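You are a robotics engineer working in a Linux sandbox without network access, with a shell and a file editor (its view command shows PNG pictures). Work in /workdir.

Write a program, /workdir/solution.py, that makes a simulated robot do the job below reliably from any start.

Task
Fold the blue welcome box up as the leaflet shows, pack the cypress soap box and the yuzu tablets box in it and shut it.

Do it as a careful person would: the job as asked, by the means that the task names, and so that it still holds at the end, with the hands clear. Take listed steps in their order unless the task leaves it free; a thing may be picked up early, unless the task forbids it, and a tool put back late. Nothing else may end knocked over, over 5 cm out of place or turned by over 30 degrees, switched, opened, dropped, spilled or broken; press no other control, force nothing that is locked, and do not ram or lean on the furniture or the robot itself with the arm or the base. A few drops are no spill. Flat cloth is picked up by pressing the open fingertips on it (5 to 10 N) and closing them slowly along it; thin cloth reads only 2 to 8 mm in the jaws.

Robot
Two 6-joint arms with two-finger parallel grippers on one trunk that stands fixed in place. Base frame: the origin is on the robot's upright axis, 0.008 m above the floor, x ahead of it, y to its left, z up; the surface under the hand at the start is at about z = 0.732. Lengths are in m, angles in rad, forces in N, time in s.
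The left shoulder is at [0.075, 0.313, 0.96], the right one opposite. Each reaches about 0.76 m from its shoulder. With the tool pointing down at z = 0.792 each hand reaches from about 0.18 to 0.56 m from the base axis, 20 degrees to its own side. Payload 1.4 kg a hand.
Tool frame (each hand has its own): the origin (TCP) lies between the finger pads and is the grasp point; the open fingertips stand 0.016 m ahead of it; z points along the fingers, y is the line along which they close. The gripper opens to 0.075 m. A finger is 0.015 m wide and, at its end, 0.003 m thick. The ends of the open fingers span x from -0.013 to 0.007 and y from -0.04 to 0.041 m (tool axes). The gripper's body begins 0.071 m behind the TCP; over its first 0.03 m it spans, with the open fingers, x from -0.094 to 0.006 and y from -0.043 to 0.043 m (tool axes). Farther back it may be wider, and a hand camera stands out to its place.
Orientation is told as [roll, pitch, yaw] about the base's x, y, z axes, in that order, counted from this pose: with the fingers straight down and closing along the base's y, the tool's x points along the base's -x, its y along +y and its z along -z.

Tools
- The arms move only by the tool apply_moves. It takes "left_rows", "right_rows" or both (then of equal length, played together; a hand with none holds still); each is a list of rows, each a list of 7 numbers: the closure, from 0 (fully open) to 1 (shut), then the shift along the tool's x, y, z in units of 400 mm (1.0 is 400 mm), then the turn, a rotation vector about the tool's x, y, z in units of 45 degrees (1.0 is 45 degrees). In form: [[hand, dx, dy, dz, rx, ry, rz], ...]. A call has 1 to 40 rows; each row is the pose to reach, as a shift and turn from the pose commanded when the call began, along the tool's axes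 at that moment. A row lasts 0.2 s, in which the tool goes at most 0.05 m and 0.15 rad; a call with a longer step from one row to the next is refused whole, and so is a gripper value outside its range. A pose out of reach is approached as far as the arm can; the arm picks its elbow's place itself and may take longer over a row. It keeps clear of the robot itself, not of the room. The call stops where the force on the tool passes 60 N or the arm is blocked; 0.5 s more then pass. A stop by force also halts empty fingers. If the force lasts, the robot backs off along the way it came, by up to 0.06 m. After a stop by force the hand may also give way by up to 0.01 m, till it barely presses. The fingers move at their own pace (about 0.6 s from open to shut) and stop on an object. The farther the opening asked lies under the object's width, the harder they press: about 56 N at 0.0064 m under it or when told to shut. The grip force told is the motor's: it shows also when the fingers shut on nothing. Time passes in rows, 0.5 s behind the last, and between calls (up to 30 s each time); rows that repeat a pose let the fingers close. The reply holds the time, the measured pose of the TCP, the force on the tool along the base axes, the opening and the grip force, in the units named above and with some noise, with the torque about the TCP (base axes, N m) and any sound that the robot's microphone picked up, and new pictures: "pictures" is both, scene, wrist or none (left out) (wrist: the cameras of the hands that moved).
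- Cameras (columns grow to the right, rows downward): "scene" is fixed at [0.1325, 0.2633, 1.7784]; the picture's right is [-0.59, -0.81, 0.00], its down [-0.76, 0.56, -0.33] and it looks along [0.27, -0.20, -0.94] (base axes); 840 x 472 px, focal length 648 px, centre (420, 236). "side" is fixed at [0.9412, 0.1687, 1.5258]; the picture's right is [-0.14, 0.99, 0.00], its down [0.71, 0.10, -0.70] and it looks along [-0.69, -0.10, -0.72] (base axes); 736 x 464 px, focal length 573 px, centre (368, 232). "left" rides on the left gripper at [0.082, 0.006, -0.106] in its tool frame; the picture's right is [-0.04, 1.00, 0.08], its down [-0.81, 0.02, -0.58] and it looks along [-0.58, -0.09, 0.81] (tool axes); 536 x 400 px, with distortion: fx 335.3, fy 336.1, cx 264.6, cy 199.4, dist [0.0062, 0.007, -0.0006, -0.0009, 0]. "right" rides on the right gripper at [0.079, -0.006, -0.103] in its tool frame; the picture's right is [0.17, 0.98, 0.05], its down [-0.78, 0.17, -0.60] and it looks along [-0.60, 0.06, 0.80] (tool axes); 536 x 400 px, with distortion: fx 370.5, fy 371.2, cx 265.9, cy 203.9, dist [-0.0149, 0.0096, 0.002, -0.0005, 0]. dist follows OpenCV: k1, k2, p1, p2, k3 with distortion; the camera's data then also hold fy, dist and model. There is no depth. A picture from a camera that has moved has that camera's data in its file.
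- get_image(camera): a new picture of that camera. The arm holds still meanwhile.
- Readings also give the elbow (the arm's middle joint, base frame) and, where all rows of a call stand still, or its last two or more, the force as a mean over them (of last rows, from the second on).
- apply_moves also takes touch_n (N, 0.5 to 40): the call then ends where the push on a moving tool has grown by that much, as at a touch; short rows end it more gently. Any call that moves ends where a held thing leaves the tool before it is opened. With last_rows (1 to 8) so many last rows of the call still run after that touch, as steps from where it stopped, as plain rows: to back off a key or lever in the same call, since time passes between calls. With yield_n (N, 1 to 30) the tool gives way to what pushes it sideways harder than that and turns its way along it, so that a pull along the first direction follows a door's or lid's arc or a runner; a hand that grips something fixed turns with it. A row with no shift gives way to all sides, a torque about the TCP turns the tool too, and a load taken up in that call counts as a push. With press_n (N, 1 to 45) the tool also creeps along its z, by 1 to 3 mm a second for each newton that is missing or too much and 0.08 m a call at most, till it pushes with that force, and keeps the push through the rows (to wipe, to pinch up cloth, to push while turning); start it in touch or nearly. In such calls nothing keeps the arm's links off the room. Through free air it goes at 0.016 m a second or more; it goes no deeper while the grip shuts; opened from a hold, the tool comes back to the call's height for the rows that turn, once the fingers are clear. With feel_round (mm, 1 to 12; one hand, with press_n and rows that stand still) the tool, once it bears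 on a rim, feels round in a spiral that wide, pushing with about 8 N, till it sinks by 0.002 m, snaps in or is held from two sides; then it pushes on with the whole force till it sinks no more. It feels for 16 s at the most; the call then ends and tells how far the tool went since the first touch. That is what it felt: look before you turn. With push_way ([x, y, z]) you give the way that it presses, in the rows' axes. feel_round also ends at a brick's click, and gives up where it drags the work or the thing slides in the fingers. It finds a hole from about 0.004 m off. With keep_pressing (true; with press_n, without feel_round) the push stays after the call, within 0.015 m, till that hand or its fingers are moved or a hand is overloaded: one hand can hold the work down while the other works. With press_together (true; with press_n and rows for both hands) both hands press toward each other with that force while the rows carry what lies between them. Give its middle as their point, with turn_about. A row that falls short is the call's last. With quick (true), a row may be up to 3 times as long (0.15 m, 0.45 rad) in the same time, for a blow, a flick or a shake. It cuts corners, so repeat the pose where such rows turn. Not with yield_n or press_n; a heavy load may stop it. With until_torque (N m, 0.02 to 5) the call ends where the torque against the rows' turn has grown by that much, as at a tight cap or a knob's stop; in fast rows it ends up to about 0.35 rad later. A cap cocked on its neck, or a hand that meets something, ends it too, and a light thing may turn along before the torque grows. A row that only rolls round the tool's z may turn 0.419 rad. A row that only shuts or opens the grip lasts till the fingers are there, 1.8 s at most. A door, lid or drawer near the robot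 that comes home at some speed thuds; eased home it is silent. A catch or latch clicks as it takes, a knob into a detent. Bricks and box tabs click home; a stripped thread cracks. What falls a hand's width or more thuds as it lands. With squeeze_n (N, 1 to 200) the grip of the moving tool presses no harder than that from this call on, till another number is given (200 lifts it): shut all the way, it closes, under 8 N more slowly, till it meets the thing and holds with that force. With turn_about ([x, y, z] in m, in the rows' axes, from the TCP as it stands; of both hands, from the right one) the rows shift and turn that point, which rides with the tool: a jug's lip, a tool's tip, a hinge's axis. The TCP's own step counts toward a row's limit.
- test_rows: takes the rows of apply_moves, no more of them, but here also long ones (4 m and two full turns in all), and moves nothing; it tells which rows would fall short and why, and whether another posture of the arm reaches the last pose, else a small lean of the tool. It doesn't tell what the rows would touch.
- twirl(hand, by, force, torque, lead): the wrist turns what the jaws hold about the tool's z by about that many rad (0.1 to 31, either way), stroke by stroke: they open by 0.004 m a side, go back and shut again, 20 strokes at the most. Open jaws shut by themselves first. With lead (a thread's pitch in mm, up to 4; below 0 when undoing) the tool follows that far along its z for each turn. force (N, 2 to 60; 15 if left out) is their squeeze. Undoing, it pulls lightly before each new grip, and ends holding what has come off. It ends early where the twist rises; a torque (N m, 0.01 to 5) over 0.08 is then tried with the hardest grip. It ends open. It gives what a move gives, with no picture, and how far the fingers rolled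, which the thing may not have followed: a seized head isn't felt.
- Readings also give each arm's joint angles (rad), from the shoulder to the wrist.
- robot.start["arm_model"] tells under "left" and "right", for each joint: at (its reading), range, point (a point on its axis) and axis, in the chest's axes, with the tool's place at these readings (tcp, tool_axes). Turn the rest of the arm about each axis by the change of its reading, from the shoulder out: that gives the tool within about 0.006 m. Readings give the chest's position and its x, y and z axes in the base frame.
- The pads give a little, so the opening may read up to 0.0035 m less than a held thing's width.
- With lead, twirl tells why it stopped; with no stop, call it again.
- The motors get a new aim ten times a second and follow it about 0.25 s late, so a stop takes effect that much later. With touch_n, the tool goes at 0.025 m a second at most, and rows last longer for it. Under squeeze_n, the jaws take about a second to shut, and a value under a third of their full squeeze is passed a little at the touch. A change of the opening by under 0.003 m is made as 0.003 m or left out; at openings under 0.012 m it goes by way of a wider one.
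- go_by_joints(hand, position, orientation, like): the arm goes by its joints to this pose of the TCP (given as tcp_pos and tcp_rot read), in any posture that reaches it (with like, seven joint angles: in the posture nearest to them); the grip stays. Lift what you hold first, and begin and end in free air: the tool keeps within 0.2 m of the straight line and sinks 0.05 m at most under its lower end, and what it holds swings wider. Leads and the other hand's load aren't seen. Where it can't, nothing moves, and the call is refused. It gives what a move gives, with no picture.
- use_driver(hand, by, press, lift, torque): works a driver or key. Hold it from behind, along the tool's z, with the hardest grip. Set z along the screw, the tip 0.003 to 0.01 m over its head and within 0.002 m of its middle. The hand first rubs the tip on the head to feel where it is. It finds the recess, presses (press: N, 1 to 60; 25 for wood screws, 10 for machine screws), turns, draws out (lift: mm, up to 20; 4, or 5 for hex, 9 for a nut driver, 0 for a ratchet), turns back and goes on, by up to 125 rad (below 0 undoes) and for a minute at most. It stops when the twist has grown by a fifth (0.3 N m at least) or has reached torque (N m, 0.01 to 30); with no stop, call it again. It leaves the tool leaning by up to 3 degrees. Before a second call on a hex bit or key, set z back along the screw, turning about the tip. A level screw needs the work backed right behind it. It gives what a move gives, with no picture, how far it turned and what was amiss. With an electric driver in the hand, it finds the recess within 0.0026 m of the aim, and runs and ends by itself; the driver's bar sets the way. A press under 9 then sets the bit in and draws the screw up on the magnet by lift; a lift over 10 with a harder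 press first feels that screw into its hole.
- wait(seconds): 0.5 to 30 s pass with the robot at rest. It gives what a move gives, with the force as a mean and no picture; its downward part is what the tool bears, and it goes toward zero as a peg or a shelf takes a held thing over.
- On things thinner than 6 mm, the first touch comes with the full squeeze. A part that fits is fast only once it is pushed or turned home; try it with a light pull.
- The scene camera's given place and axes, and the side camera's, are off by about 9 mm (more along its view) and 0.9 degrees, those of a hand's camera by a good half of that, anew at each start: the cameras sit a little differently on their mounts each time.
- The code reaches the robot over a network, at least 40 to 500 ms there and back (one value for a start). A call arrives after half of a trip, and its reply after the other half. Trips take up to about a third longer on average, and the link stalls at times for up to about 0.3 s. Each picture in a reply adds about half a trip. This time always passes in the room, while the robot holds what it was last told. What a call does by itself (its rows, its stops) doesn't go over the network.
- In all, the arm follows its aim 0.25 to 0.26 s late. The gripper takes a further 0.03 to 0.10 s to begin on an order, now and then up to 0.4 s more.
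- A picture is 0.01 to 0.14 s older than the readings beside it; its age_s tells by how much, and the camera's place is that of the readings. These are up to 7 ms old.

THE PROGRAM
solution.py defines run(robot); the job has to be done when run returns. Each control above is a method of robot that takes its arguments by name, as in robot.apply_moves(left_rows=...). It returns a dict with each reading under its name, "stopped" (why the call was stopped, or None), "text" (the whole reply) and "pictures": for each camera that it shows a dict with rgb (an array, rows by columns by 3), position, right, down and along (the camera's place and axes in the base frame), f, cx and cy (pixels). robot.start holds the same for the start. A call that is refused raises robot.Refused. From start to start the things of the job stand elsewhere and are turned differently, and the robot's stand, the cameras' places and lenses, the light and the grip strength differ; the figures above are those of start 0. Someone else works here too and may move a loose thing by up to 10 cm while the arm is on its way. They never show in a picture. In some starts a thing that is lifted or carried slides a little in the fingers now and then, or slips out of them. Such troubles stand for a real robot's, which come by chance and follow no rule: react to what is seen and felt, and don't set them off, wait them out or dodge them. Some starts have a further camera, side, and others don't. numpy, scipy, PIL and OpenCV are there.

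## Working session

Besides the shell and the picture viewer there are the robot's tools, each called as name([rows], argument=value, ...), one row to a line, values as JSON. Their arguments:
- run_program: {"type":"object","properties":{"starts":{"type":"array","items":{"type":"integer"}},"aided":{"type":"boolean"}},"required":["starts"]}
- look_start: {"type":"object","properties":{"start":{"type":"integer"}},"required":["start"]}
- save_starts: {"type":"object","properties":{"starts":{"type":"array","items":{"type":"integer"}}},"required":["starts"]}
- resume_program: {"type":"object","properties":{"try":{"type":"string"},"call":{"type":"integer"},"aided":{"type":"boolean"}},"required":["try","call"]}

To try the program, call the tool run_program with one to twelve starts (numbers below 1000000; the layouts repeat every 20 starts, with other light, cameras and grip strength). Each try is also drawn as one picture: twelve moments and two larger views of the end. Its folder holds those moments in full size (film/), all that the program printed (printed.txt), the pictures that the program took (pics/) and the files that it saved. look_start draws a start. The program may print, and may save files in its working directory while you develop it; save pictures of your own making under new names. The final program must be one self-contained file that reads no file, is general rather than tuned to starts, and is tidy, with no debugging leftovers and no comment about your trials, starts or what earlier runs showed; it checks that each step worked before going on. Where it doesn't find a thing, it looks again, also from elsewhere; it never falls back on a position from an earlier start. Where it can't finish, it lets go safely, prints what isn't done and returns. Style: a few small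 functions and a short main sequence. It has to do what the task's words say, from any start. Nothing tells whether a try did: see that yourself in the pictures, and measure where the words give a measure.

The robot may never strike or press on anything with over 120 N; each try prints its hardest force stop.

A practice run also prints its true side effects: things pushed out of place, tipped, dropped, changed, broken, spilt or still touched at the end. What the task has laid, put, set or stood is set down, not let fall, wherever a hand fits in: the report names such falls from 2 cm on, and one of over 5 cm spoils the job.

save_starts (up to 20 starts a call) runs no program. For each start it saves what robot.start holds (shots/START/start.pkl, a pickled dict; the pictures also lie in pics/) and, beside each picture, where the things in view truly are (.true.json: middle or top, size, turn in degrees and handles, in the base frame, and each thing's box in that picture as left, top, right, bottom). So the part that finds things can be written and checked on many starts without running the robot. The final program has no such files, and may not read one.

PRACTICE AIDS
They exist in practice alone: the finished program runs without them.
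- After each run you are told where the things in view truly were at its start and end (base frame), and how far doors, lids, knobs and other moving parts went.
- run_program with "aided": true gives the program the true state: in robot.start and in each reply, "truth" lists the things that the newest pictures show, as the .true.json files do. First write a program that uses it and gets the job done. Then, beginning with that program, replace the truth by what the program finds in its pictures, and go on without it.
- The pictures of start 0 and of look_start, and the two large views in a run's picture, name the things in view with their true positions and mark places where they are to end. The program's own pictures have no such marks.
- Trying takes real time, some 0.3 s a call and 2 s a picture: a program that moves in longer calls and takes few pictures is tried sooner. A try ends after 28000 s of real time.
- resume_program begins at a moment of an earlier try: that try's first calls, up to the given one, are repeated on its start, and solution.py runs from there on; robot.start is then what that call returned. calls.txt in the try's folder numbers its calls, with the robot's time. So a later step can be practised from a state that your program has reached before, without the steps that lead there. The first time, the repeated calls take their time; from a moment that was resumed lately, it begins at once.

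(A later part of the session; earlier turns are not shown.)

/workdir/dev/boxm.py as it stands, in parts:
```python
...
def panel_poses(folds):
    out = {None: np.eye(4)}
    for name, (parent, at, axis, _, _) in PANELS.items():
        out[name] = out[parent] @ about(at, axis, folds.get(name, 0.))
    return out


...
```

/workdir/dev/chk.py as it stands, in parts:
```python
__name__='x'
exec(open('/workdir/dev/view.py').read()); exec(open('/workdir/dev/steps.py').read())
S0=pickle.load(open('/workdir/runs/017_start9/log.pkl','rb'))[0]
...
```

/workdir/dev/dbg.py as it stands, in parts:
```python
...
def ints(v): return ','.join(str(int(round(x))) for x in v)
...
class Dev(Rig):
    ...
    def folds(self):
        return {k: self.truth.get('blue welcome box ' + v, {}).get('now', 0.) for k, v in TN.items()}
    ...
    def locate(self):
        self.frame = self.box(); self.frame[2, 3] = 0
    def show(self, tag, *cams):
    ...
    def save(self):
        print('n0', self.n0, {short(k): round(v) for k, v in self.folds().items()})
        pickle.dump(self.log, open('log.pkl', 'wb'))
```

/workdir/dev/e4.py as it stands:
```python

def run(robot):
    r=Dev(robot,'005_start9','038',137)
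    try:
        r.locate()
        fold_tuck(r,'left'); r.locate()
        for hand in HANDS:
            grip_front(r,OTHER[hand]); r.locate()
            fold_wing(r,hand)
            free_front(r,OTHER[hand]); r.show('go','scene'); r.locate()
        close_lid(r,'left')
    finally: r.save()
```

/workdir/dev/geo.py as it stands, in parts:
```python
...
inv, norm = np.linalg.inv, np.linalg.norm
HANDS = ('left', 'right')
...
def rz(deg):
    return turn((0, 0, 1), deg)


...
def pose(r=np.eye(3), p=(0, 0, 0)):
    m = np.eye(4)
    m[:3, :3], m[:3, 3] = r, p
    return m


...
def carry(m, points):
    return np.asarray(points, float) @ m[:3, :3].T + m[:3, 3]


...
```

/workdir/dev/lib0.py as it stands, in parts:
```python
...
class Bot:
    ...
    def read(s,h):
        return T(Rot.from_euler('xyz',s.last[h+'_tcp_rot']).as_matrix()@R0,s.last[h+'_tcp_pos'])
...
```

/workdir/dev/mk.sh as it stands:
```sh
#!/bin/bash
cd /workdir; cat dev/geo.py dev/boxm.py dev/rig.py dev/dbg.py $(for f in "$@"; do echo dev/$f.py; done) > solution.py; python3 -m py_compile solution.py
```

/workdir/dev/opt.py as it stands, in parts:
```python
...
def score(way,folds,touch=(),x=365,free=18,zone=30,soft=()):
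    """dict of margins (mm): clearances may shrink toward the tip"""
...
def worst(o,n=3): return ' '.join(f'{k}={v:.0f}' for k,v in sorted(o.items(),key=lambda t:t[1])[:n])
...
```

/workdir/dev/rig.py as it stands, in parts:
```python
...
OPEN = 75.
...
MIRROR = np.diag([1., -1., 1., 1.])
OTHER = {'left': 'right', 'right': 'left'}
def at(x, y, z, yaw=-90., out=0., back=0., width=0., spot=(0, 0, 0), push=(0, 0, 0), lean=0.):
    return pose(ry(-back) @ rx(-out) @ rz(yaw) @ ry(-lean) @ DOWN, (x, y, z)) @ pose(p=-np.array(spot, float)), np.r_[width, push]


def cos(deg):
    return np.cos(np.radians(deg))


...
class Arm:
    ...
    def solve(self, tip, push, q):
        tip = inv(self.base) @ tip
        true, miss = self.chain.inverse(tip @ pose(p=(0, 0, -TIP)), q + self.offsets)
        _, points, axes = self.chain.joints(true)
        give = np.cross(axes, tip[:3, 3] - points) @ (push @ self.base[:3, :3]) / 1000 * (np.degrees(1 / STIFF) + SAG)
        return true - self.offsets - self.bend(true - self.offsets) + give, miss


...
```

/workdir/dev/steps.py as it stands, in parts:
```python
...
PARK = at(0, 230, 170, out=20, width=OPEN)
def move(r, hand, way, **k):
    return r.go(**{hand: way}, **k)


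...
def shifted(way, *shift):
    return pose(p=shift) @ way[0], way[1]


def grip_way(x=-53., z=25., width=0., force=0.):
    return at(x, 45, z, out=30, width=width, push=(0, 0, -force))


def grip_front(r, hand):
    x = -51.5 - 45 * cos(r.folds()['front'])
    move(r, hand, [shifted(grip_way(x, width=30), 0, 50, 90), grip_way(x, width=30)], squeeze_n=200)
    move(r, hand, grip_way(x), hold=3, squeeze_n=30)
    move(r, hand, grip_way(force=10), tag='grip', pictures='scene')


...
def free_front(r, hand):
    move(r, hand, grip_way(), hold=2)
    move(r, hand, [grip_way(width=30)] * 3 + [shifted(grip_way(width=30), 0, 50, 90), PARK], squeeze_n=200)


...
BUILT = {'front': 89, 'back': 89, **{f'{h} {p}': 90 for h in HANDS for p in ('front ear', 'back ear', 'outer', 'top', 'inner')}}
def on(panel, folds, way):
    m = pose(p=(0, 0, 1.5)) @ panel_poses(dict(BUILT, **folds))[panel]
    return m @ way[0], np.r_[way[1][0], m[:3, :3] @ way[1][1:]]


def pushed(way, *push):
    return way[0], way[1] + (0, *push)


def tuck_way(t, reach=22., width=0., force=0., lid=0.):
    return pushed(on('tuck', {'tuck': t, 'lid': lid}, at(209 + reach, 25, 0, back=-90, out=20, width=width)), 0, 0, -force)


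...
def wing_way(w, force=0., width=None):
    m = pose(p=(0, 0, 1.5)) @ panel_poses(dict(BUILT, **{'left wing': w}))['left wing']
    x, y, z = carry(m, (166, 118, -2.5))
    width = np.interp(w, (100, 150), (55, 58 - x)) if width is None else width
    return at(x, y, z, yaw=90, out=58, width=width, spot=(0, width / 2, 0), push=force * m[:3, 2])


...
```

resume_program(try="038_start9", call=137, aided=true)

```text
start 9: the program ran to its end; ended at 436 s after 38 calls; force stops 0; side effects: none; picture: runs/039_start9/film.png
truly, at the start (base frame, m): blue welcome box middle [0.345, 0.054, 0.749], turned -93.0 degrees; cypress soap box middle [0.515, -0.247, 0.757], turned 140.0 degrees; blue welcome box inside top [0.349, 0.054, 0.751], turned -93.0 degrees; yuzu tablets box middle [0.573, 0.34, 0.756], turned 129.0 degrees; blue welcome box left inner wall middle [0.356, 0.24, 0.749], turned to -0.0 degrees (shut 90.0, open 0.0); blue welcome box right inner wall middle [0.334, -0.132, 0.749], turned to -0.0 degrees (shut 90.0, open 0.0); blue welcome box left wall top middle [0.354, 0.208, 0.749], turned to -0.0 degrees (shut 90.0, open 0.0); blue welcome box right wall top middle [0.336, -0.101, 0.749], turned to -0.0 degrees (shut 90.0, open 0.0); blue welcome box left front ear middle [0.273, 0.171, 0.749], turned to -0.0 degrees (shut 90.0, open 0.0); blue welcome box left outer wall middle [0.352, 0.176, 0.749], turned to -0.0 degrees (shut 90.0, open 0.0); blue welcome box right outer wall middle [0.338, -0.068, 0.749], turned to -0.0 degrees (shut 90.0, open 0.0); blue welcome box right front ear middle [0.26, -0.054, 0.749], turned to -0.0 degrees (shut 90.0, open 0.0); blue welcome box right back ear middle [0.418, -0.063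, 0.749], turned to 0.0 degrees (shut 90.0, open 0.0); blue welcome box left back ear middle [0.431, 0.161, 0.749], turned to 0.0 degrees (shut 90.0, open 0.0)
truly, at the end (base frame, m): blue welcome box middle [0.39, -0.001, 0.749], turned -97.0 degrees; cypress soap box middle [0.515, -0.247, 0.757], turned 140.0 degrees; blue welcome box inside top [0.394, -0.002, 0.751], turned -97.0 degrees; yuzu tablets box middle [0.573, 0.34, 0.756], turned 129.0 degrees; blue welcome box left lid wing middle [0.415, 0.099, 0.841], turned to -10.3 degrees (shut 90.0, open 0.0); blue welcome box left wall top middle [0.401, 0.088, 0.807], turned to 95.0 degrees (shut 90.0, open 0.0); blue welcome box right lid wing middle [0.391, -0.105, 0.841], turned to -10.4 degrees (shut 90.0, open 0.0); blue welcome box left outer wall middle [0.401, 0.091, 0.778], turned to 89.6 degrees (shut 90.0, open 0.0); blue welcome box left back ear middle [0.429, 0.085, 0.776], turned to 89.5 degrees (shut 90.0, open 0.0); blue welcome box left inner wall middle [0.4, 0.084, 0.778], turned to 84.3 degrees (shut 90.0, open 0.0); blue welcome box left front ear middle [0.372, 0.091, 0.776], turned to 89.4 degrees (shut 90.0, open 0.0); blue welcome box right wall top middle [0.38, -0.091, 0.807], turned to 95.0 degrees (shut 90.0, open 0.0); blue welcome box tuck flap middle [0.337, 0.005, 0.865], turned to 44.5 degrees (shut 90.0, open 0.0); blue welcome box right outer wall middle [0.379, -0.094, 0.778], turned to 89.6 degrees (shut 90.0, open 0.0); blue welcome box right inner wall middle [0.38, -0.087, 0.778], turned to 84.3 degrees (shut 90.0, open 0.0); blue welcome box lid middle [0.401, -0.003, 0.838], turned to 51.2 degrees (shut 90.0, open 0.0)
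truly, parts that move: blue welcome box left inner wall turns from 90 (shut) to 0 (open) degrees: -0 at the start, -0 to 104.2 on the way, 84.3 at the end; blue welcome box right inner wall turns from 90 (shut) to 0 (open) degrees: -0 at the start, -0 to 87.6 on the way, 84.3 at the end; blue welcome box left wall top turns from 90 (shut) to 0 (open) degrees: -0 at the start, -0 to 98.7 on the way, 95 at the end; blue welcome box right wall top turns from 90 (shut) to 0 (open) degrees: -0 at the start, -0 to 95.2 on the way, 95 at the end; blue welcome box left front ear turns from 90 (shut) to 0 (open) degrees: -0 at the start, -0 to 89.9 on the way, 89.4 at the end; blue welcome box left outer wall turns from 90 (shut) to 0 (open) degrees: -0 at the start, -0 to 90.4 on the way, 89.6 at the end; blue welcome box right outer wall turns from 90 (shut) to 0 (open) degrees: -0 at the start, -0 to 89.6 on the way, 89.6 at the end; blue welcome box right front ear turns from 90 (shut) to 0 (open) degrees: -0 at the start, -0 to -0 on the way, -0 at the end
#1 at: front=90 back=89 lfe=89 lbe=89 lo=90 lt=91 li=88 rfe=89 rbe=89 ro=90 rt=92 ri=88 || l 55,27,177 e0,2,-4
#3 grip:  || l 55,26,180 e0,1,-1 w2
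#4 top: lid=5 tuck=90 | box 4,1,11,0,12| l 58,26,158 e0,1,0 w2
#5 back: lid=1 tuck=57 | box 7,0,0,0,0| l 38,25,170 e3,0,-1 w2
#6 off: tuck=50 | box 7,-1,0,0,0| l 0,230,167 e0,0,-3
#9 grip:  || r -54,46,24 e-1,1,-1 w2
#11 at:  || l 99,113,110 e0,0,-6
#12 90: back=91 lid=11 lw=17 | box 0,0,2,0,2| l 60,98,117 e14,14,0
#13 top: lid=7 lw=14 || l 58,57,119 e10,7,3
#14 back: lw=8 | box -11,7,1,5,1| l 53,90,119 e7,0,2
#15 off: lid=1 lw=4 | box -7,6,0,2,0| l 2,230,167 e2,0,-3 w72
#18 go:  | box -5,4,0,0,0| r 0,232,170 e0,2,0
#21 grip:  | box 2,-1,0,0,0| l -51,48,22 e2,3,-3 w2
#22 at:  || r 99,113,117 e1,-1,2
  out of reach 90 right 2 [  8.  29. 127.  -2.  36. 115.]
#23 90: lid=10 rw=19 | box 1,2,2,1,2| r 63,93,115 e17,8,-2
  out of reach top right 10 [  9.  29. 127.  -5.  36. 115.]
  out of reach top right 16 [ 11.  30. 127.  -7.  37. 116.]
  out of reach top right 21 [ 12.  30. 126.  -8.  38. 116.]
  out of reach top right 25 [ 12.  30. 126.  -9.  38. 116.]
  out of reach top right 28 [ 13.  31. 125. -10.  39. 116.]
#24 top: rw=12 | box -1,4,1,1,1| r 57,54,121 e8,5,4
  out of reach back right 25 [ 12.  30. 126.  -9.  38. 115.]
  out of reach back right 20 [ 11.  30. 127.  -8.  38. 115.]
  out of reach back right 14 [ 10.  30. 127.  -6.  37. 115.]
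  out of reach back right 7 [  9.  29. 127.  -4.  36. 115.]
#25 back: rw=10 | box -10,-6,1,-4,1| r 55,90,119 e8,-1,3
  out of reach off right 549 [ 15. -38. 145.  57.  78. 115.]
#26 off: lid=2 | box -6,-5,0,-2,0| r -132,210,168 e-132,-20,-2
#29 go: tuck=48 rw=6 | box -4,-4,0,-1,0| l -1,233,169 e-1,3,-1
#30 at:  || l 61,6,184 e0,2,-3
#31 t115: lid=9 tuck=80 || l 38,7,156 e-9,3,7
#32 30: lid=45 tuck=71 | box 22,-1,0,0,0| l 2,6,123 e0,2,-4
#33 50: lid=57 lt=95 li=85 lw=-2 rt=95 rw=-2 | box 26,-1,0,1,0| l -7,6,110 e10,2,4
#34 69: lid=69 tuck=67 lw=-11 ri=84 rw=-11 | box 35,-2,0,3,0| l -11,3,94 e17,-1,14
#35 75: lid=67 tuck=53 | box 15,-4,0,2,0| l -34,0,83 e10,-4,4
#36 90: lid=83 tuck=50 lw=-21 | box 15,-4,0,2,0| l -39,0,63 e9,-4,2
#37 press: lid=86 tuck=42 lw=-24 | box 15,-4,0,2,0| l -41,1,57 e7,-3,-3
#38 off: lid=51 tuck=44 lw=-10 | box 6,-2,0,2,0| l 3,230,167 e3,0,-3
n0 137 {'front': 90, 'back': 91, 'lid': 51, 'tuck': 44, 'lfe': 89, 'lbe': 90, 'lo': 90, 'lt': 95, 'li': 84, 'lw': -10, 'rfe': 89, 'rbe': 89, 'ro': 90, 'rt': 95, 'ri': 84, 'rw': -10}
```

```bash
cd /workdir && python3 dev/view.py 039 11,12,13,31 ot 1.2 "(30,20,110)"
```

```text
(no output)
```

View /workdir/v/m.png

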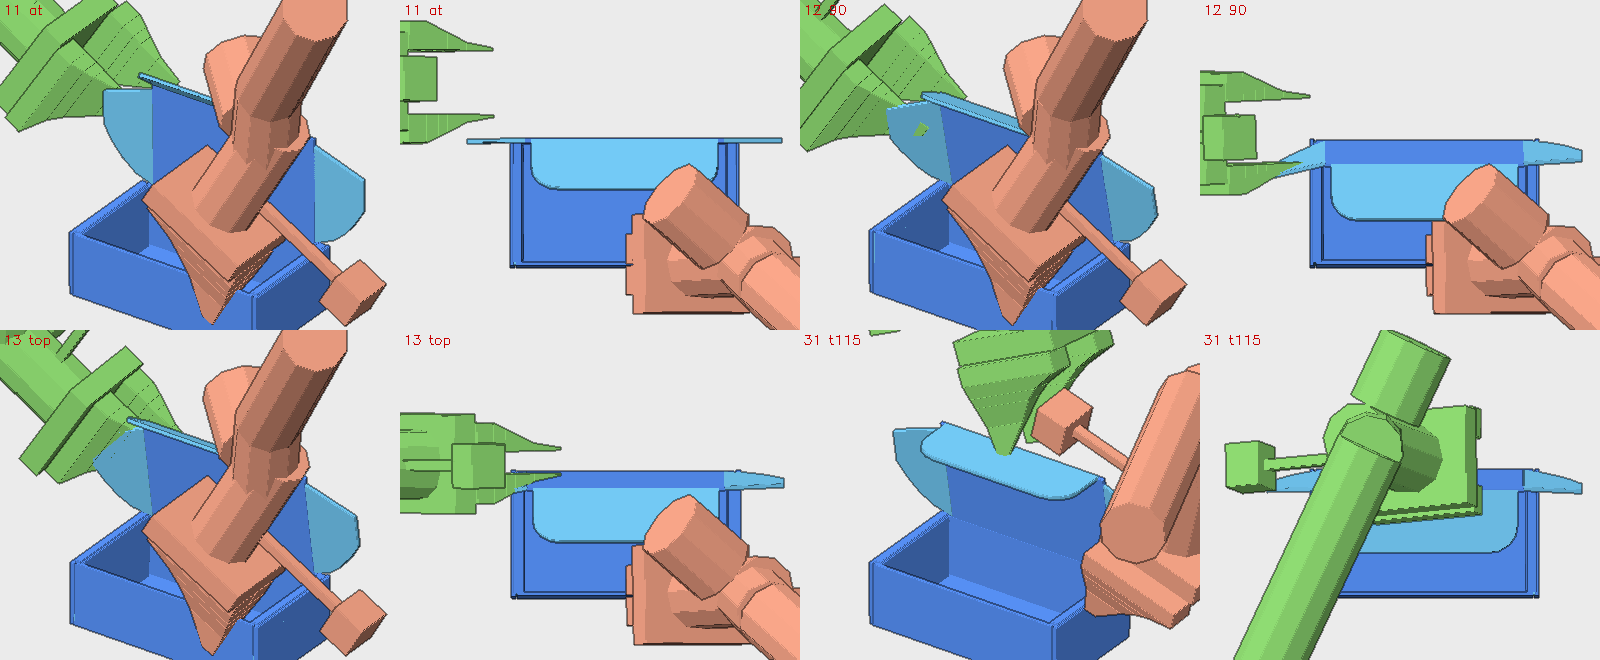

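```bash
cd /workdir
python3 - <<'E'
import json,glob
for k in range(20):
    T={}
    for f in glob.glob(f'shots/{k}/pics/*.true.json'):
        d=json.load(open(f)); d=d if isinstance(d,list) else d.get('things',d)
        for t in d: T[t['name']]=t
    s,y=T.get('cypress soap box'),T.get('yuzu tablets box')
    if k==0: print(s,T.get('blue welcome box inside'))
    print(k,s and s['size'],y and y['size'],s and y and round(1000*(sorted(s['size'])[1]+max(y['size']))), s and [s['centre'][:2],s['yaw']], y and [y['centre'][:2],y['yaw']])
E
```

```text
{'name': 'cypress soap box', 'centre': [0.455, -0.228, 0.741], 'size': [0.07, 0.046, 0.018], 'yaw': -89.0, 'tilt': 0, 'foot_top_z': [0.732, 0.75]} {'name': 'blue welcome box inside', 'top': [0.269, -0.015, 0.735], 'size': [0.142, 0.076], 'yaw': -92.0}
0 [0.07, 0.046, 0.018] [0.088, 0.044, 0.017] 134 [[0.455, -0.228], -89.0] [[0.445, 0.401], -53.0]
1 [0.075, 0.05, 0.019] [0.088, 0.044, 0.017] 138 [[0.518, -0.433], 79.0] [[0.606, 0.207], -7.0]
2 [0.072, 0.048, 0.019] [0.091, 0.045, 0.015] 139 [[0.575, -0.233], -16.0] [[0.501, 0.308], 144.0]
3 [0.081, 0.054, 0.019] [0.093, 0.047, 0.015] 147 [[0.396, -0.213], 151.0] [[0.488, 0.367], -16.0]
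4 [0.069, 0.046, 0.019] [0.097, 0.049, 0.015] 143 [[0.447, -0.425], -121.0] [[0.563, 0.277], -95.0]
5 [0.08, 0.053, 0.018] [0.092, 0.046, 0.016] 145 [[0.454, -0.253], -10.0] [[0.531, 0.332], -165.0]
6 [0.077, 0.051, 0.018] [0.086, 0.043, 0.017] 137 [[0.439, -0.124], -144.0] [[0.399, 0.504], 149.0]
7 [0.08, 0.053, 0.019] [0.093, 0.046, 0.015] 146 [[0.482, -0.322], -16.0] [[0.414, 0.289], -123.0]
8 [0.077, 0.051, 0.018] [0.096, 0.048, 0.017] 147 [[0.466, -0.296], -92.0] [[0.549, 0.358], -83.0]
9 [0.073, 0.048, 0.019] [0.095, 0.048, 0.016] 143 [[0.515, -0.247], 140.0] [[0.573, 0.34], 129.0]
10 [0.074, 0.05, 0.017] [0.091, 0.045, 0.015] 141 [[0.581, -0.092], 88.0] [[0.56, 0.368], 99.0]
11 [0.074, 0.049, 0.017] [0.086, 0.043, 0.017] 135 [[0.473, -0.088], 67.0] [[0.372, 0.489], 26.0]
12 [0.079, 0.053, 0.018] [0.096, 0.048, 0.015] 149 [[0.454, -0.223], -158.0] [[0.462, 0.354], 130.0]
13 [0.078, 0.052, 0.018] [0.086, 0.043, 0.017] 138 [[0.363, -0.357], 154.0] [[0.539, 0.209], -139.0]
14 [0.074, 0.049, 0.017] [0.092, 0.046, 0.015] 141 [[0.505, -0.312], -115.0] [[0.601, 0.391], -64.0]
15 [0.08, 0.053, 0.019] [0.084, 0.042, 0.016] 137 [[0.565, -0.192], 124.0] [[0.494, 0.434], 10.0]
16 [0.071, 0.047, 0.018] [0.088, 0.044, 0.016] 135 [[0.551, -0.262], -16.0] [[0.511, 0.309], 84.0]
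17 [0.078, 0.052, 0.018] [0.095, 0.048, 0.017] 147 [[0.576, -0.334], 0.0] [[0.492, 0.277], 167.0]
18 [0.076, 0.051, 0.018] [0.097, 0.048, 0.016] 148 [[0.588, -0.226], 120.0] [[0.354, 0.377], 50.0]
19 [0.078, 0.052, 0.019] [0.097, 0.049, 0.016] 149 [[0.512, -0.379], 177.0] [[0.454, 0.212], 118.0]
```

```bash
cd /workdir && python3 - <<'E'
s=open('dev/steps.py').read()
i=s.index("def tuck_way")
s=s[:i]+'''def wing_way(w, force=0.):
    m = pose(p=(0, 0, 1.5)) @ panel_poses(dict(BUILT, **{'left wing': w}))['left wing']
    x, y, z = carry(m, (163, np.interp(w, (60, 130), (125, 120)), -2.5))
    width = np.interp(w, (90, 135), (60, 55.5 - x))
    return at(x, y, z, out=60, width=width, spot=(-5, -width / 2, 0), push=force * m[:3, 2])


def fold_wing(r, hand, top=165):
    first = wing_way(-25)
    move(r, hand, [shifted(first, -30, 90, 30), shifted(first, 0, 40, 15), first], squeeze_n=200, tag='at')
    move(r, hand, [wing_way(w, 5) for w in (0, 15, 30, 45)], tag='45', pictures='scene')
    move(r, hand, [wing_way(w, f) for w, f in ((60, 4.5), (75, 4), (90, 3.5))], tag='90', pictures='scene')
    move(r, hand, [wing_way(w, f) for w, f in ((105, 3), (120, 3), (135, 2))], tag='135', pictures='scene')
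    move(r, hand, [wing_way(150, 1), wing_way(top)], hold=20, tag='top', pictures='scene')
    move(r, hand, [wing_way(w) for w in (145, 130, 115, 100, 80)], tag='back')
    move(r, hand, [shifted(wing_way(80), 0, 60, 20), PARK], tag='off', pictures='scene')


def tuck_way(t, reach=22., width=0., force=0., lid=0.):
    return pushed(on('tuck', {'tuck': t, 'lid': lid}, at(209 + reach, 15, 0, back=-90, out=20, width=width)), 0, 0, -force)


def fold_tuck(r, hand, top=98):
    move(r, hand, [shifted(tuck_way(0, 40, 50), 0, 120, 10), tuck_way(0, 40, 50), tuck_way(0, 22, 50)], squeeze_n=200, tag='at')
    move(r, hand, tuck_way(0, 22, 16), hold=2)
    move(r, hand, tuck_way(0), hold=3, squeeze_n=30, tag='grip', pictures='scene')
    move(r, hand, [tuck_way(t, force=5, lid=-t / 6.5) for t in np.linspace(10, top, 8)], hold=20, tag='top', pictures='scene')
    move(r, hand, [tuck_way(t, force=3, lid=-(t - 58) / 2.7) for t in np.linspace(top, 58, 4)] + [tuck_way(58)], tag='back', pictures='scene')
    move(r, hand, [tuck_way(58, width=30)] * 3 + [tuck_way(58, 70, 30), tuck_way(20, 70, 30)], squeeze_n=200, tag='off', pictures='scene')


def ridge_way(lid, tuck, slack=0., down=0., ahead=0., reach=40.):
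    """The open jaws astride the fold between lid and tuck flap, a fingertip on each."""
    near = carry(panel_poses({'tuck': tuck})['tuck'], (209 + reach, 0, -1.5))
    tilt = np.interp(lid, (0, 25), (np.interp(tuck, (60, 110), (-5, 5)), 30))
    width = (near[2] + 1.5) / cos(tilt) + slack
    return pushed(on('lid', {'lid': lid}, at(*near, out=20, back=-89 - tilt, width=width, spot=(6.5, -width / 2, 0))), ahead, 0, -down)


def pinch_tuck(r, hand, top=172):
    move(r, hand, [ridge_way(0, 30, 35)], squeeze_n=200, tag='at')
    move(r, hand, [ridge_way(0, t, 12, 5, 1) for t in (60, 75, 90)], tag='t90', pictures='scene')
    move(r, hand, [ridge_way(0, t, s, 6, 2) for t, s in ((105, 8), (120, 4))], tag='t120', pictures='scene')
    move(r, hand, [ridge_way(0, t, 0, 5) for t in (135, 150, 160, top)], hold=20, tag='top', pictures='scene')


def lid_way(lid, width, tilt, force=0.):
    m = pose(p=(0, 0, 1.5)) @ panel_poses(dict(BUILT, lid=lid))['lid']
    return at(*carry(m, (109.5 + 60, 0, -2)), out=20, back=tilt, width=width, spot=(6.5, width / 2, 0), push=force * m[:3, 2])


def close_lid(r, hand):
    move(r, hand, [ridge_way(a, t, 0, f) for a, t, f in ((5, 160, 8), (12, 150, 8), (20, 140, 7), (30, 135, 6))], tag='30', pictures='scene')
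    move(r, hand, [ridge_way(a, t, 0, f) for a, t, f in ((40, 130, 4), (50, 130, 3))], tag='50', pictures='scene')
    move(r, hand, [ridge_way(a, t, 0, f) for a, t, f in ((60, 125, 3), (68, 120, 3))], tag='68', pictures='scene')
    move(r, hand, [lid_way(70, 40, 15, 3), lid_way(72, 42, 3, 3), lid_way(74, 65, 0, 3)], tag='75', pictures='scene')
    move(r, hand, [lid_way(82, 65, 0, 3), lid_way(90, 65, 0, 4)], tag='90', pictures='scene')
    move(r, hand, [lid_way(90, 65, 0, 12)], hold=20, tag='press', pictures='scene')
    move(r, hand, [lid_way(90, 65, 0), shifted(lid_way(90, 65, 0), 0, 0, 80), PARK], tag='off', pictures='scene')


def reachable(r, hand, way):
    arm = r.arms[hand]
    goal = r.frame @ (way[0] if hand == 'left' else MIRROR @ way[0] @ MIRROR)
    q, miss = arm.solve(goal, np.zeros(3), np.array([0., 40, 80, 50, 90, 0]))
    return min(np.min(q - arm.chain.range[:, 0]), np.min(arm.chain.range[:, 1] - q)) - 10 * miss, q


def pack(r, hand, name, floor):
    t = r.truth[name]; size = 1000 * np.array(t['size']); box = r.frame
    item = r.W @ pose(rz(t['yaw']), 1000 * np.array(t['centre'])); item[2, 3] = 0
    r.frame = item
    c = [(min(12, min(reachable(r, hand, at(0, 0, z, yaw=yaw, lean=lean, out=out))[0] for z in (5, 120))) - abs(lean) / 10 - abs(out) / 3, yaw, lean, out) for yaw in (0, 180) for lean in (0, 10, 20, 30) for out in (0, -8, 8, -16, 16)]
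    s, yaw, lean, out = max(c); print(name, max(c))
    p = lambda z, w: at(0, 0, z, yaw=yaw, lean=lean, out=out, width=w)
    r.frame = box; move(r, hand, at(0, 260, 170, yaw=0, width=OPEN)); r.frame = item
    move(r, hand, [p(120, OPEN), p(40, OPEN), p(5, OPEN)], squeeze_n=200, tag='down')
    move(r, hand, p(5, 0), hold=6, squeeze_n=12, tag='grip')
    move(r, hand, p(120, 0), tag='up', pictures='wrist')
    r.frame = box; move(r, hand, at(0, 260, 130, yaw=0, lean=lean))
    w = 1000 * r.reply[hand + '_gripper_width']
    q = lambda y, z, w=0: at(-3, y, z, lean=lean, width=w)
    move(r, hand, [q(200, 100), shifted(q(0, 100), -8, 0, 0), q(0, 70)], tag='over', pictures='wrist')
    move(r, hand, q(0, floor + 7), step=12, tag='in', pictures='wrist')
    move(r, hand, q(0, floor + 7, w + 7), hold=4, tag='open', squeeze_n=200, pictures='wrist')
    move(r, hand, [q(0, 80, w + 7), q(150, 120, w + 7), PARK], tag='off', pictures='scene')
    t = r.truth[name]; print(name, (inv(box) @ r.W @ np.r_[1000 * np.array(t['centre']), 1]), t['yaw'], t['tilt'])
    return floor + size[2]
'''
open('dev/steps.py','w').write(s)
open('dev/e4.py','w').write('''
def run(robot):
    r=Dev(robot,'005_start9','038',137)
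    try:
        r.locate(); r.show('x','scene','side') if 'side' in robot.start['pictures'] else r.show('x','scene')
        z=pack(r,'right','cypress soap box',3); r.locate()
        pack(r,'left','yuzu tablets box',z); r.locate()
        for hand in HANDS:
            grip_front(r,OTHER[hand]); r.locate()
            fold_wing(r,hand)
            free_front(r,OTHER[hand]); r.show('go','scene'); r.locate()
        fold_tuck(r,'left'); r.locate()
        pinch_tuck(r,'left'); r.locate()
        close_lid(r,'left')
    finally: r.save()
''')
E
cat > dev/t.py <<'E'
exec(open('/workdir/dev/opt.py').read())
WG={'left wing':93,'right wing':93}
W=[(w,wing_way(w,3),{'left wing':w}) for w in (-25,0,45,90,120,135,150,165)]
W+=[(t,tuck_way(t,force=5,lid=-t/6.5),dict(WG,tuck=t,lid=-t/6.5)) for t in (0,50,98)]
W+=[(t,ridge_way(0,t,s,5),dict(WG,tuck=t)) for t,s in ((30,35),(60,12),(90,12),(120,4),(150,0),(172,0))]
W+=[(a,ridge_way(a,t,0,5),dict(WG,tuck=t,lid=a)) for a,t in ((12,150),(20,140),(30,135),(50,130),(60,125),(68,120))]
W+=[(a,lid_way(a,w,t,3),dict(WG,tuck=105,lid=a)) for a,w,t in ((70,40,15),(72,42,3),(74,65,0),(90,65,0))]
for n,w,f in W:
    print(n,w[0][:3,3],carry(w[0],(6.5,-w[1][0]/2,0)),w[1],worst(score(w,dict(BUILT,**f),('tuck','lid','left wing'),x=383),4))
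E
python3 dev/t.py
```

```text
-25 [103.8 122.4 108.3] [ 73.8 125.7 102.7] [60.  -2.7  1.3  0. ] lw=18 low=51 ik=53 back=55
0 [ 85.9 127.5 108.6] [ 55.9 130.8 103. ] [60.  -3.   0.   0.1] lw=19 back=52 ik=52 low=52
45 [ 55.  116.7 109.2] [ 25.  120.  103.5] [60.  -2.1 -2.1  0. ] lw=20 ik=50 low=52 lid=58
90 [ 42.8  87.2 109.4] [ 12.8  90.5 103.7] [60. -0. -3.  0.] lw=25 lid=28 tuck=31 lt=51
120 [ 41.1  67.6 109.3] [ 18.8  70.9 103.6] [44.4  1.5 -2.6 -0. ] tuck=13 lid=13 lw=14 low=52
135 [ 40.2  59.7 109.2] [ 25.   63.  103.5] [30.5  2.1 -2.1 -0. ] tuck=-2 lid=1 lw=7 back=52
150 [ 43.9  53.2 109. ] [ 32.4  56.5 103.4] [23.1  2.6 -1.5 -0. ] tuck=-4 lid=-0 lw=6 back=52
165 [ 48.4  48.8 108.9] [ 41.2  52.1 103.2] [14.3  2.9 -0.8 -0.1] tuck=-5 lid=-1 lw=1 back=52
0 [ 54.6  15.  181. ] [ 54.6  21.1 178.7] [ 0.  0.  0. -5.] tuck=-6 ik=30 lid=55 lw=77
50 [ 53.   15.  174.4] [ 54.5  21.1 172.7] [ 0.  0.  0. -5.] tuck=-6 lid=54 lw=71 rw=90
98 [ 58.3  15.  158.2] [ 60.5  21.1 157.9] [ 0.  0.  0. -5.] tuck=-6 ik=19 lw=49 lid=52
30 [ 63.5  -6.1 199.3] [ 36.2   0.  194.7] [55.3  0.   0.  -5. ] tuck=24 ik=33 lid=74 rw=88
60 [ 44.2  -6.1 185.1] [ 20.7   0.  180.9] [47.5  0.   0.  -5. ] tuck=29 ik=47 lid=62 rw=83
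90 [ 41.1  -6.1 162.9] [ 14.3   0.  161.2] [53.5  0.   0.  -5. ] tuck=35 lid=39 ik=40 rw=68
120 [ 39.2  -6.1 141.3] [ 18.5  -0.  140.9] [41.  0.  0. -5.] lid=16 tuck=16 ik=38 rw=56
150 [ 44.   -6.1 126.7] [ 32.4  -0.  125.5] [22.9  0.   0.  -5. ] lid=8 tuck=9 ik=42 rw=49
172 [ 51.   -6.1 121.5] [ 46.5   0.  119.7] [ 8.6  0.   0.  -5. ] tuck=8 lid=8 ik=41 rw=46
12 [ 31.2  -6.1 121. ] [ 19.1  -0.  119.8] [23.8  0.   0.  -5. ] tuck=13 lid=14 rw=41 lw=46
20 [ 20.2  -6.1 117.6] [  4.4   0.  116.8] [31.3  0.   0.  -5. ] tuck=14 lid=17 rw=42 lw=46
30 [  9.6  -6.1 110.7] [ -8.2   0.  108.5] [35.6  0.   0.  -5. ] tuck=14 lid=17 lw=46 rw=49
50 [-7.6 -6.1 93.4] [-24.8   0.   84.8] [38.2  0.   0.  -5. ] tuck=16 lid=20 front=43 lw=45
60 [-15.   -6.1  82.8] [-31.5  -0.   70.7] [40.6  0.   0.  -5. ] tuck=19 lid=21 front=27 lw=46
68 [-20.3  -6.1  73.3] [-35.7   0.   58.5] [42.6  0.   0.  -5. ] front=13 lid=21 tuck=21 lw=48
70 [-22.7  -6.1  79.8] [-41.4  -0.   72.5] [40.  -1.1  0.  -2.8] tuck=15 lid=16 front=23 rw=48
72 [-24.7  -6.1  82. ] [-45.5  -0.   78.7] [42.  -1.   0.  -2.8] lid=22 tuck=22 front=28 rw=56
74 [-36.8  -6.1  81.2] [-69.3  -0.   78.9] [65.  -0.9  0.  -2.9] front=33 lid=35 tuck=38 rw=59
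90 [-39.9  -6.1  64.8] [-72.4  -0.   62.5] [65.  -0.1  0.  -3. ] front=27 lid=36 tuck=45 back=60
```

```bash
cd /workdir && dev/mk.sh steps e4
```

```text
(no output)
```

resume_program(try="038_start9", call=137, aided=true)

```text
start 9: the program ran to its end; ended at 476 s after 62 calls; force stops 0; side effects: welcome box left dust is still touched; yuzu tablets box was let fall 2 cm into its place; picture: runs/040_start9/film.png
truly, at the start (base frame, m): blue welcome box middle [0.345, 0.054, 0.749], turned -93.0 degrees; cypress soap box middle [0.515, -0.247, 0.757], turned 140.0 degrees; blue welcome box inside top [0.349, 0.054, 0.751], turned -93.0 degrees; yuzu tablets box middle [0.573, 0.34, 0.756], turned 129.0 degrees; blue welcome box left inner wall middle [0.356, 0.24, 0.749], turned to -0.0 degrees (shut 90.0, open 0.0); blue welcome box right inner wall middle [0.334, -0.132, 0.749], turned to -0.0 degrees (shut 90.0, open 0.0); blue welcome box left wall top middle [0.354, 0.208, 0.749], turned to -0.0 degrees (shut 90.0, open 0.0); blue welcome box right wall top middle [0.336, -0.101, 0.749], turned to -0.0 degrees (shut 90.0, open 0.0); blue welcome box left front ear middle [0.273, 0.171, 0.749], turned to -0.0 degrees (shut 90.0, open 0.0); blue welcome box left outer wall middle [0.352, 0.176, 0.749], turned to -0.0 degrees (shut 90.0, open 0.0); blue welcome box right outer wall middle [0.338, -0.068, 0.749], turned to -0.0 degrees (shut 90.0, open 0.0); blue welcome box right front ear middle [0.26, -0.054, 0.749], turned to -0.0 degrees (shut 90.0, open 0.0); blue welcome box right back ear middle [0.418, -0.063, 0.749], turned to 0.0 degrees (shut 90.0, open 0.0); blue welcome box left back ear middle [0.431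, 0.161, 0.749], turned to 0.0 degrees (shut 90.0, open 0.0)
truly, at the end (base frame, m): blue welcome box middle [0.57, -0.02, 0.749], turned -98.0 degrees; cypress soap box middle [0.428, -0.233, 0.757], turned 140.0 degrees; blue welcome box inside top [0.574, -0.021, 0.751], turned -98.0 degrees; yuzu tablets box middle [0.547, -0.019, 0.759], turned 84.0 degrees; blue welcome box left lid wing middle [0.603, 0.067, 0.851], turned to 64.4 degrees (shut 90.0, open 0.0); blue welcome box left wall top middle [0.583, 0.069, 0.807], turned to 90.9 degrees (shut 90.0, open 0.0); blue welcome box left inner wall middle [0.582, 0.065, 0.779], turned to 88.4 degrees (shut 90.0, open 0.0); blue welcome box left outer wall middle [0.583, 0.072, 0.778], turned to 89.5 degrees (shut 90.0, open 0.0); blue welcome box tuck flap middle [0.589, -0.023, 0.928], turned to 0.2 degrees (shut 90.0, open 0.0); blue welcome box lid middle [0.608, -0.026, 0.855], turned to 15.6 degrees (shut 90.0, open 0.0); blue welcome box left back ear middle [0.612, 0.065, 0.777], turned to 89.4 degrees (shut 90.0, open 0.0); blue welcome box front wall middle [0.518, -0.013, 0.778], turned to 89.3 degrees (shut 90.0, open 0.0); blue welcome box back wall middle [0.621, -0.028, 0.778], turned to 89.5 degrees (shut 90.0, open 0.0); blue welcome box right lid wing middle [0.576, -0.104, 0.85], turned to 89.6 degrees (shut 90.0, open 0.0); blue welcome box right wall top middle [0.557, -0.109, 0.807], turned to 91.7 degrees (shut 90.0, open 0.0); blue welcome box right inner wall middle [0.557, -0.106, 0.779], turned to 87.6 degrees (shut 90.0, open 0.0)
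truly, parts that move: blue welcome box left inner wall turns from 90 (shut) to 0 (open) degrees: -0 at the start, -0 to 88.4 on the way, 88.4 at the end; blue welcome box right inner wall turns from 90 (shut) to 0 (open) degrees: -0 at the start, -0 to 87.6 on the way, 87.6 at the end; blue welcome box left wall top turns from 90 (shut) to 0 (open) degrees: -0 at the start, -0 to 90.9 on the way, 90.9 at the end; blue welcome box right wall top turns from 90 (shut) to 0 (open) degrees: -0 at the start, -0 to 91.8 on the way, 91.7 at the end; blue welcome box left front ear turns from 90 (shut) to 0 (open) degrees: -0 at the start, -0 to 89.4 on the way, 89.4 at the end; blue welcome box left outer wall turns from 90 (shut) to 0 (open) degrees: -0 at the start, -0 to 89.5 on the way, 89.5 at the end; blue welcome box right outer wall turns from 90 (shut) to 0 (open) degrees: -0 at the start, -0 to 89.5 on the way, 89.5 at the end; blue welcome box right front ear turns from 90 (shut) to 0 (open) degrees: -0 at the start, -0 to 89.4 on the way, 89.4 at the end
out of reach t90 left 96 [ 31.  62.  32.  73.  73. -64.]
  out of reach t90 left 98 [ 30.  62.  33.  73.  72. -64.]
  out of reach t90 left 101 [ 30.  63.  34.  73.  70. -64.]
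#53 t90:  || l -58,43,99 e-99,50,-64
  out of reach t120 left 104 [ 30.  64.  35.  73.  70. -64.]
  out of reach t120 left 107 [ 29.  64.  37.  73.  69. -64.]
#54 t120:  || l -70,48,75 e-109,54,-66
  out of reach top left 110 [ 30.  64.  38.  73.  69. -64.]
  out of reach top left 106 [ 30.  64.  39.  70.  69. -64.]
  out of reach top left 104 [ 30.  83.   2.  86.  69. -65.]
  out of reach top left 109 [ 29.  82.   4.  86.  69. -65.]
#55 top:  || l -52,40,62 e-103,46,-59
  out of reach 30 left 103 [ 30.  83.   5.  87.  69. -65.]
  out of reach 30 left 98 [ 30.  82.   7.  87.  69. -64.]
  out of reach 30 left 92 [ 30.  80.   9.  87.  69. -64.]
  out of reach 30 left 73 [ 32.  79.  10.  84.  71. -63.]
#56 30:  || l -60,29,63 e-69,35,-48
  out of reach 50 left 23 [ 33.  77.  12.  73.  75. -63.]
  out of reach 50 left 395 [ 35. 119.   2.  86.  80. -62.]
  ! 57 50 left hand : row 4 (row 4: the arm can't take that pose from this posture; short by 0.01 m and 0.035 rad)
  ! 57 50 the left forearm leant on something, up to 5 N
#57 50: back=90 lid=20 | box 24,-7,0,0,0| l -25,11,31 e0,0,0
  ! 58 68 the left forearm leant on something, up to 4 N
#58 68: lid=18 | box 17,-7,0,0,0| l -44,6,36 e-24,12,-37
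  out of reach 75 left 16 [ 34.  67.  34.  66.  72. -62.]
  out of reach 75 left 17 [ 34.  67.  35.  68.  71. -62.]
#59 75:  | box -7,-5,0,2,0| l -80,11,44 e-44,17,-37
  out of reach 90 left 13 [ 34.  67.  35.  67.  71. -61.]
  out of reach 90 left 14 [ 34.  85.   2.  83.  71. -62.]
#60 90: lid=20 | box 2,-8,0,3,0| l -67,7,40 e-27,13,-25
  out of reach press left 13 [ 34.  76.  29.  71.  71. -61.]
  ! 61 press the left forearm leant on something, up to 11 N
#61 press: lid=26 | box 14,-11,0,5,0| l -58,1,28 e-18,7,-36
  out of reach off left 13 [ 34.  71.  26.  70.  71. -62.]
  out of reach off left 22 [ 34.  63.  26.  74.  71. -62.]
  out of reach off left 66 [  8.  59.  26.  77.  69. -89.]
  ! 62 off left hand : row 10 (row 10: joint 4 at its end (1 is at the shoulder); short by 0.025 m and 0.017 rad)
  ! 62 off the left forearm leant on something, up to 8 N
#62 off: lid=16 lw=64 | box 2,5,0,-1,0| l -22,105,132 e0,0,0 w72
n0 137 {'front': 89, 'back': 90, 'lid': 16, 'tuck': 0, 'lfe': 89, 'lbe': 89, 'lo': 90, 'lt': 91, 'li': 88, 'lw': 64, 'rfe': 89, 'rbe': 89, 'ro': 90, 'rt': 92, 'ri': 88, 'rw': 90}
```

```bash
cd /workdir && grep -v "out of reach" runs/040_start9/printed.txt | head -50; grep "out of reach" runs/040_start9/printed.txt | head -8
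```

```text
#1 x: front=90 back=89 lfe=89 lbe=89 lo=90 lt=91 li=88 rfe=89 rbe=89 ro=90 rt=92 ri=88 || l -6,233,170 e-1,2,0 r 4,227,167 e-4,0,-3
cypress soap box (12.0, 180, 0, 0)
#3 down:  | box 262,-107,0,-147,0| r 0,-1,7 e0,-1,2
#4 grip:  | box 262,-107,0,-147,0| r 1,-2,3 e1,-2,-2
#5 up:  | box 262,-107,0,-147,0| r 0,-3,117 e0,-3,-3
#7 over:  || r -3,1,70 e0,1,0
#8 in:  || r -3,-1,11 e0,-1,1
#9 open:  || r -4,0,8 e-1,0,-2
#10 off:  || r 0,230,167 e0,0,-3
cypress soap box [  73.4 -228.8    9.5    1. ] 140.0 0
yuzu tablets box (10.0, 180, 20, 0)
#12 down:  | box -142,360,0,-136,0| l -1,-5,8 e-1,-5,3
#13 grip:  | box -142,360,0,-136,0| l 0,-4,5 e0,-4,0 w47
#14 up:  | box -142,360,0,-136,0| l 2,-1,114 e2,-1,-6 w47
#16 over:  || l -5,5,68 e-2,5,-2 w47
#17 in:  || l 4,-1,36 e7,-1,7 w47
#18 open:  || l 4,-2,36 e7,-2,7
#19 off:  || l 0,232,167 e0,2,-3
yuzu tablets box [ 4.2 -1.5 11.5  1. ] 83.0 0
#22 grip:  || r -52,46,21 e1,1,-4 w2
#23 at:  || l 105,123,103 e1,0,-6
#24 45: back=91 lid=4 lw=41 || l 51,112,103 e-4,-4,-7
#25 90: lid=2 lw=90 || l 45,85,109 e2,-2,0
#26 135: back=90 lid=-2 lw=130 || l 42,63,107 e2,3,-2
#27 top: lw=155 || l 49,58,107 e1,9,-2
#28 back: lw=90 || l 44,94,109 e1,0,0
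#29 off:  || l 1,231,167 e1,1,-3
#32 go:  | box 1,-2,0,-1,0| r -1,231,170 e-1,1,0
#35 grip: lid=-0 || l -52,48,23 e1,3,-2 w2
#36 at:  || r 105,121,112 e2,-2,4
#37 45: lid=2 rw=46 || r 47,113,104 e-8,-4,-5
#38 90: rw=88 || r 43,87,111 e0,0,2
#39 135: lid=-2 rw=126 || r 45,65,109 e5,5,0
#40 top: rw=156 | box 3,2,0,2,0| r 52,57,107 e3,8,-1
#41 back: lid=1 rw=90 | box 2,2,0,1,0| r 43,94,107 e0,0,-2
#42 off:  | box 2,2,0,1,0| r 1,231,167 e1,1,-3
#45 go:  | box 2,2,0,1,0| l 1,229,169 e1,-1,-1
#46 at:  || l 57,16,176 e2,1,-5
#48 grip:  | box 3,0,0,0,0| l 57,17,177 e3,2,-4 w2
#49 top: back=91 lid=22 | box 190,-1,42,-1,55| l 55,19,139 e-3,4,-19 w2
#50 back: lid=13 tuck=-4 | box 153,-2,38,0,49| l 38,16,171 e2,1,0 w2
#51 off: lid=15 tuck=-1 | box 180,-1,0,1,0| l 33,17,225 e2,2,0
#52 at:  || l -36,41,152 e-99,47,-47
#53 t90:  || l -58,43,99 e-99,50,-64
#54 t120:  || l -70,48,75 e-109,54,-66
#55 top:  || l -52,40,62 e-103,46,-59
#56 30:  || l -60,29,63 e-69,35,-48
  ! 57 50 left hand : row 4 (row 4: the arm can't take that pose from this posture; short by 0.01 m and 0.035 rad)
  ! 57 50 the left forearm leant on something, up to 5 N
#57 50: back=90 lid=20 | box 24,-7,0,0,0| l -25,11,31 e0,0,0
  out of reach at left 115 [ 30.  58.  31.  72.  72. -66.]
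  out of reach t90 left 96 [ 31.  62.  32.  73.  73. -64.]
  out of reach t90 left 98 [ 30.  62.  33.  73.  72. -64.]
  out of reach t90 left 101 [ 30.  63.  34.  73.  70. -64.]
  out of reach t120 left 104 [ 30.  64.  35.  73.  70. -64.]
  out of reach t120 left 107 [ 29.  64.  37.  73.  69. -64.]
  out of reach top left 110 [ 30.  64.  38.  73.  69. -64.]
  out of reach top left 106 [ 30.  64.  39.  70.  69. -64.]
```

```bash
cd /workdir
cat > dev/t.py <<'E'
exec(open('/workdir/dev/opt.py').read())
WG={'left wing':93,'right wing':93}
for x in (365,385,405):
 for y,out in ((15,20),(45,20),(45,35),(45,0),(45,50)):
  o=[]
  for t,lid in ((0,0),(80,-6),(90,-10),(100,-12),(110,-12)):
    w=pushed(on('tuck', {'tuck': t, 'lid': lid}, at(209 + 22, y, 0, back=-90, out=out)),0,0,0)
    s=score(w,dict(BUILT,tuck=t,lid=lid,**WG),('lid',),x=x,soft=('tuck',)); o.append(worst(s,1))
    if t==90:o.append(ints(carry(w[0],(-44,0,-94))))
  print(x,y,out,o)
for y,z,out in ((45,25,30),(45,35,45),(50,35,40),(55,35,35)):
    w=at(-53,y,z,out=out,width=30); print(y,z,out,worst(score(w,dict(BUILT,**WG),(),soft=('front',),x=375)),ints(carry(w[0],(-44,0,-94))))
E
python3 dev/t.py
```

```text
365 15 20 ['ik=37', 'lw=45', 'ik=31', '-52,6,181', 'ik=-11', 'ik=-120']
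365 45 20 ['ik=40', 'lw=25', 'lw=17', '-52,36,181', 'ik=-34', 'ik=-159']
365 45 35 ['lw=45', 'lw=20', 'ik=3', '-50,63,181', 'ik=-80', 'ik=-236']
365 45 0 ['ik=-6', 'lw=36', 'lw=30', '-42,1,179', 'ik=10', 'ik=-93']
365 45 50 ['lw=40', 'ik=15', 'ik=-15', '-42,89,179', 'ik=-106', 'ik=-259']
385 15 20 ['ik=29', 'lw=45', 'ik=33', '-52,6,181', 'ik=-4', 'ik=-105']
385 45 20 ['ik=34', 'lw=25', 'lw=17', '-52,36,181', 'ik=-23', 'ik=-140']
385 45 35 ['lw=45', 'lw=20', 'ik=7', '-50,63,181', 'ik=-62', 'ik=-199']
385 45 0 ['ik=-72', 'lw=36', 'lw=30', '-42,1,179', 'ik=13', 'ik=-80']
385 45 50 ['lw=40', 'lw=16', 'ik=-3', '-42,89,179', 'ik=-80', 'ik=-209']
405 15 20 ['ik=19', 'lw=45', 'ik=36', '-52,6,181', 'ik=0', 'ik=-90']
405 45 20 ['ik=25', 'lw=25', 'lw=17', '-52,36,181', 'ik=-12', 'ik=-122']
405 45 35 ['lw=45', 'lw=20', 'lw=10', '-50,63,181', 'ik=-45', 'ik=-167']
405 45 0 ['ik=-38', 'lw=36', 'lw=30', '-42,1,179', 'ik=16', 'ik=-67']
405 45 50 ['lw=40', 'lw=16', 'ik=4', '-42,89,179', 'ik=-57', 'ik=-168']
45 25 30 li=11 lt=11 lfe=15 -53,54,128
45 35 45 lt=4 li=4 lfe=9 -53,80,133
50 35 40 li=4 lt=5 lfe=9 -53,77,135
55 35 35 li=4 lt=4 lfe=8 -53,73,137
```

```bash
cd /workdir && python3 - <<'E'
s=open('dev/steps.py').read()
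s=s.replace('''def grip_way(x=-53., z=25., width=0., force=0.):
    return at(x, 45, z, out=30, width=width, push=(0, 0, -force))''','''GRIP = [45, 25, 30]


def grip_way(x=-53., z=25., width=0., force=0.):
    return at(x, GRIP[0], z - 25 + GRIP[1], out=GRIP[2], width=width, push=(0, 0, -force))''')
s=s.replace("at(209 + reach, 15, 0, back=-90, out=20","at(209 + reach, 30, 0, back=-90, out=20")
s=s.replace("def fold_tuck(r, hand, top=98)","def fold_tuck(r, hand, top=95)").replace("tuck_way(t, force=5, lid=-t / 6.5)","tuck_way(t, lid=-t / 7.5)").replace("tuck_way(t, force=3, lid=-(t - 58) / 2.7)","tuck_way(t, lid=-(t - 58) / 2.9)")
open('dev/steps.py','w').write(s)
open('dev/e4.py','w').write('''
def run(robot):
    r=Dev(robot,'005_start9','040',182)
    try:
        r.locate()
        GRIP[:]=48,44,50
        grip_front(r,'left'); r.locate()
        fold_tuck(r,'right'); r.locate()
        if r.folds()['tuck']<35: return
        pinch_tuck(r,'right')
        free_front(r,'left'); r.show('free','scene'); r.locate()
        if r.folds()['tuck']<135: return
        close_lid(r,'right')
    finally: r.save()
''')
E
dev/mk.sh steps e4
```

```text
(no output)
```

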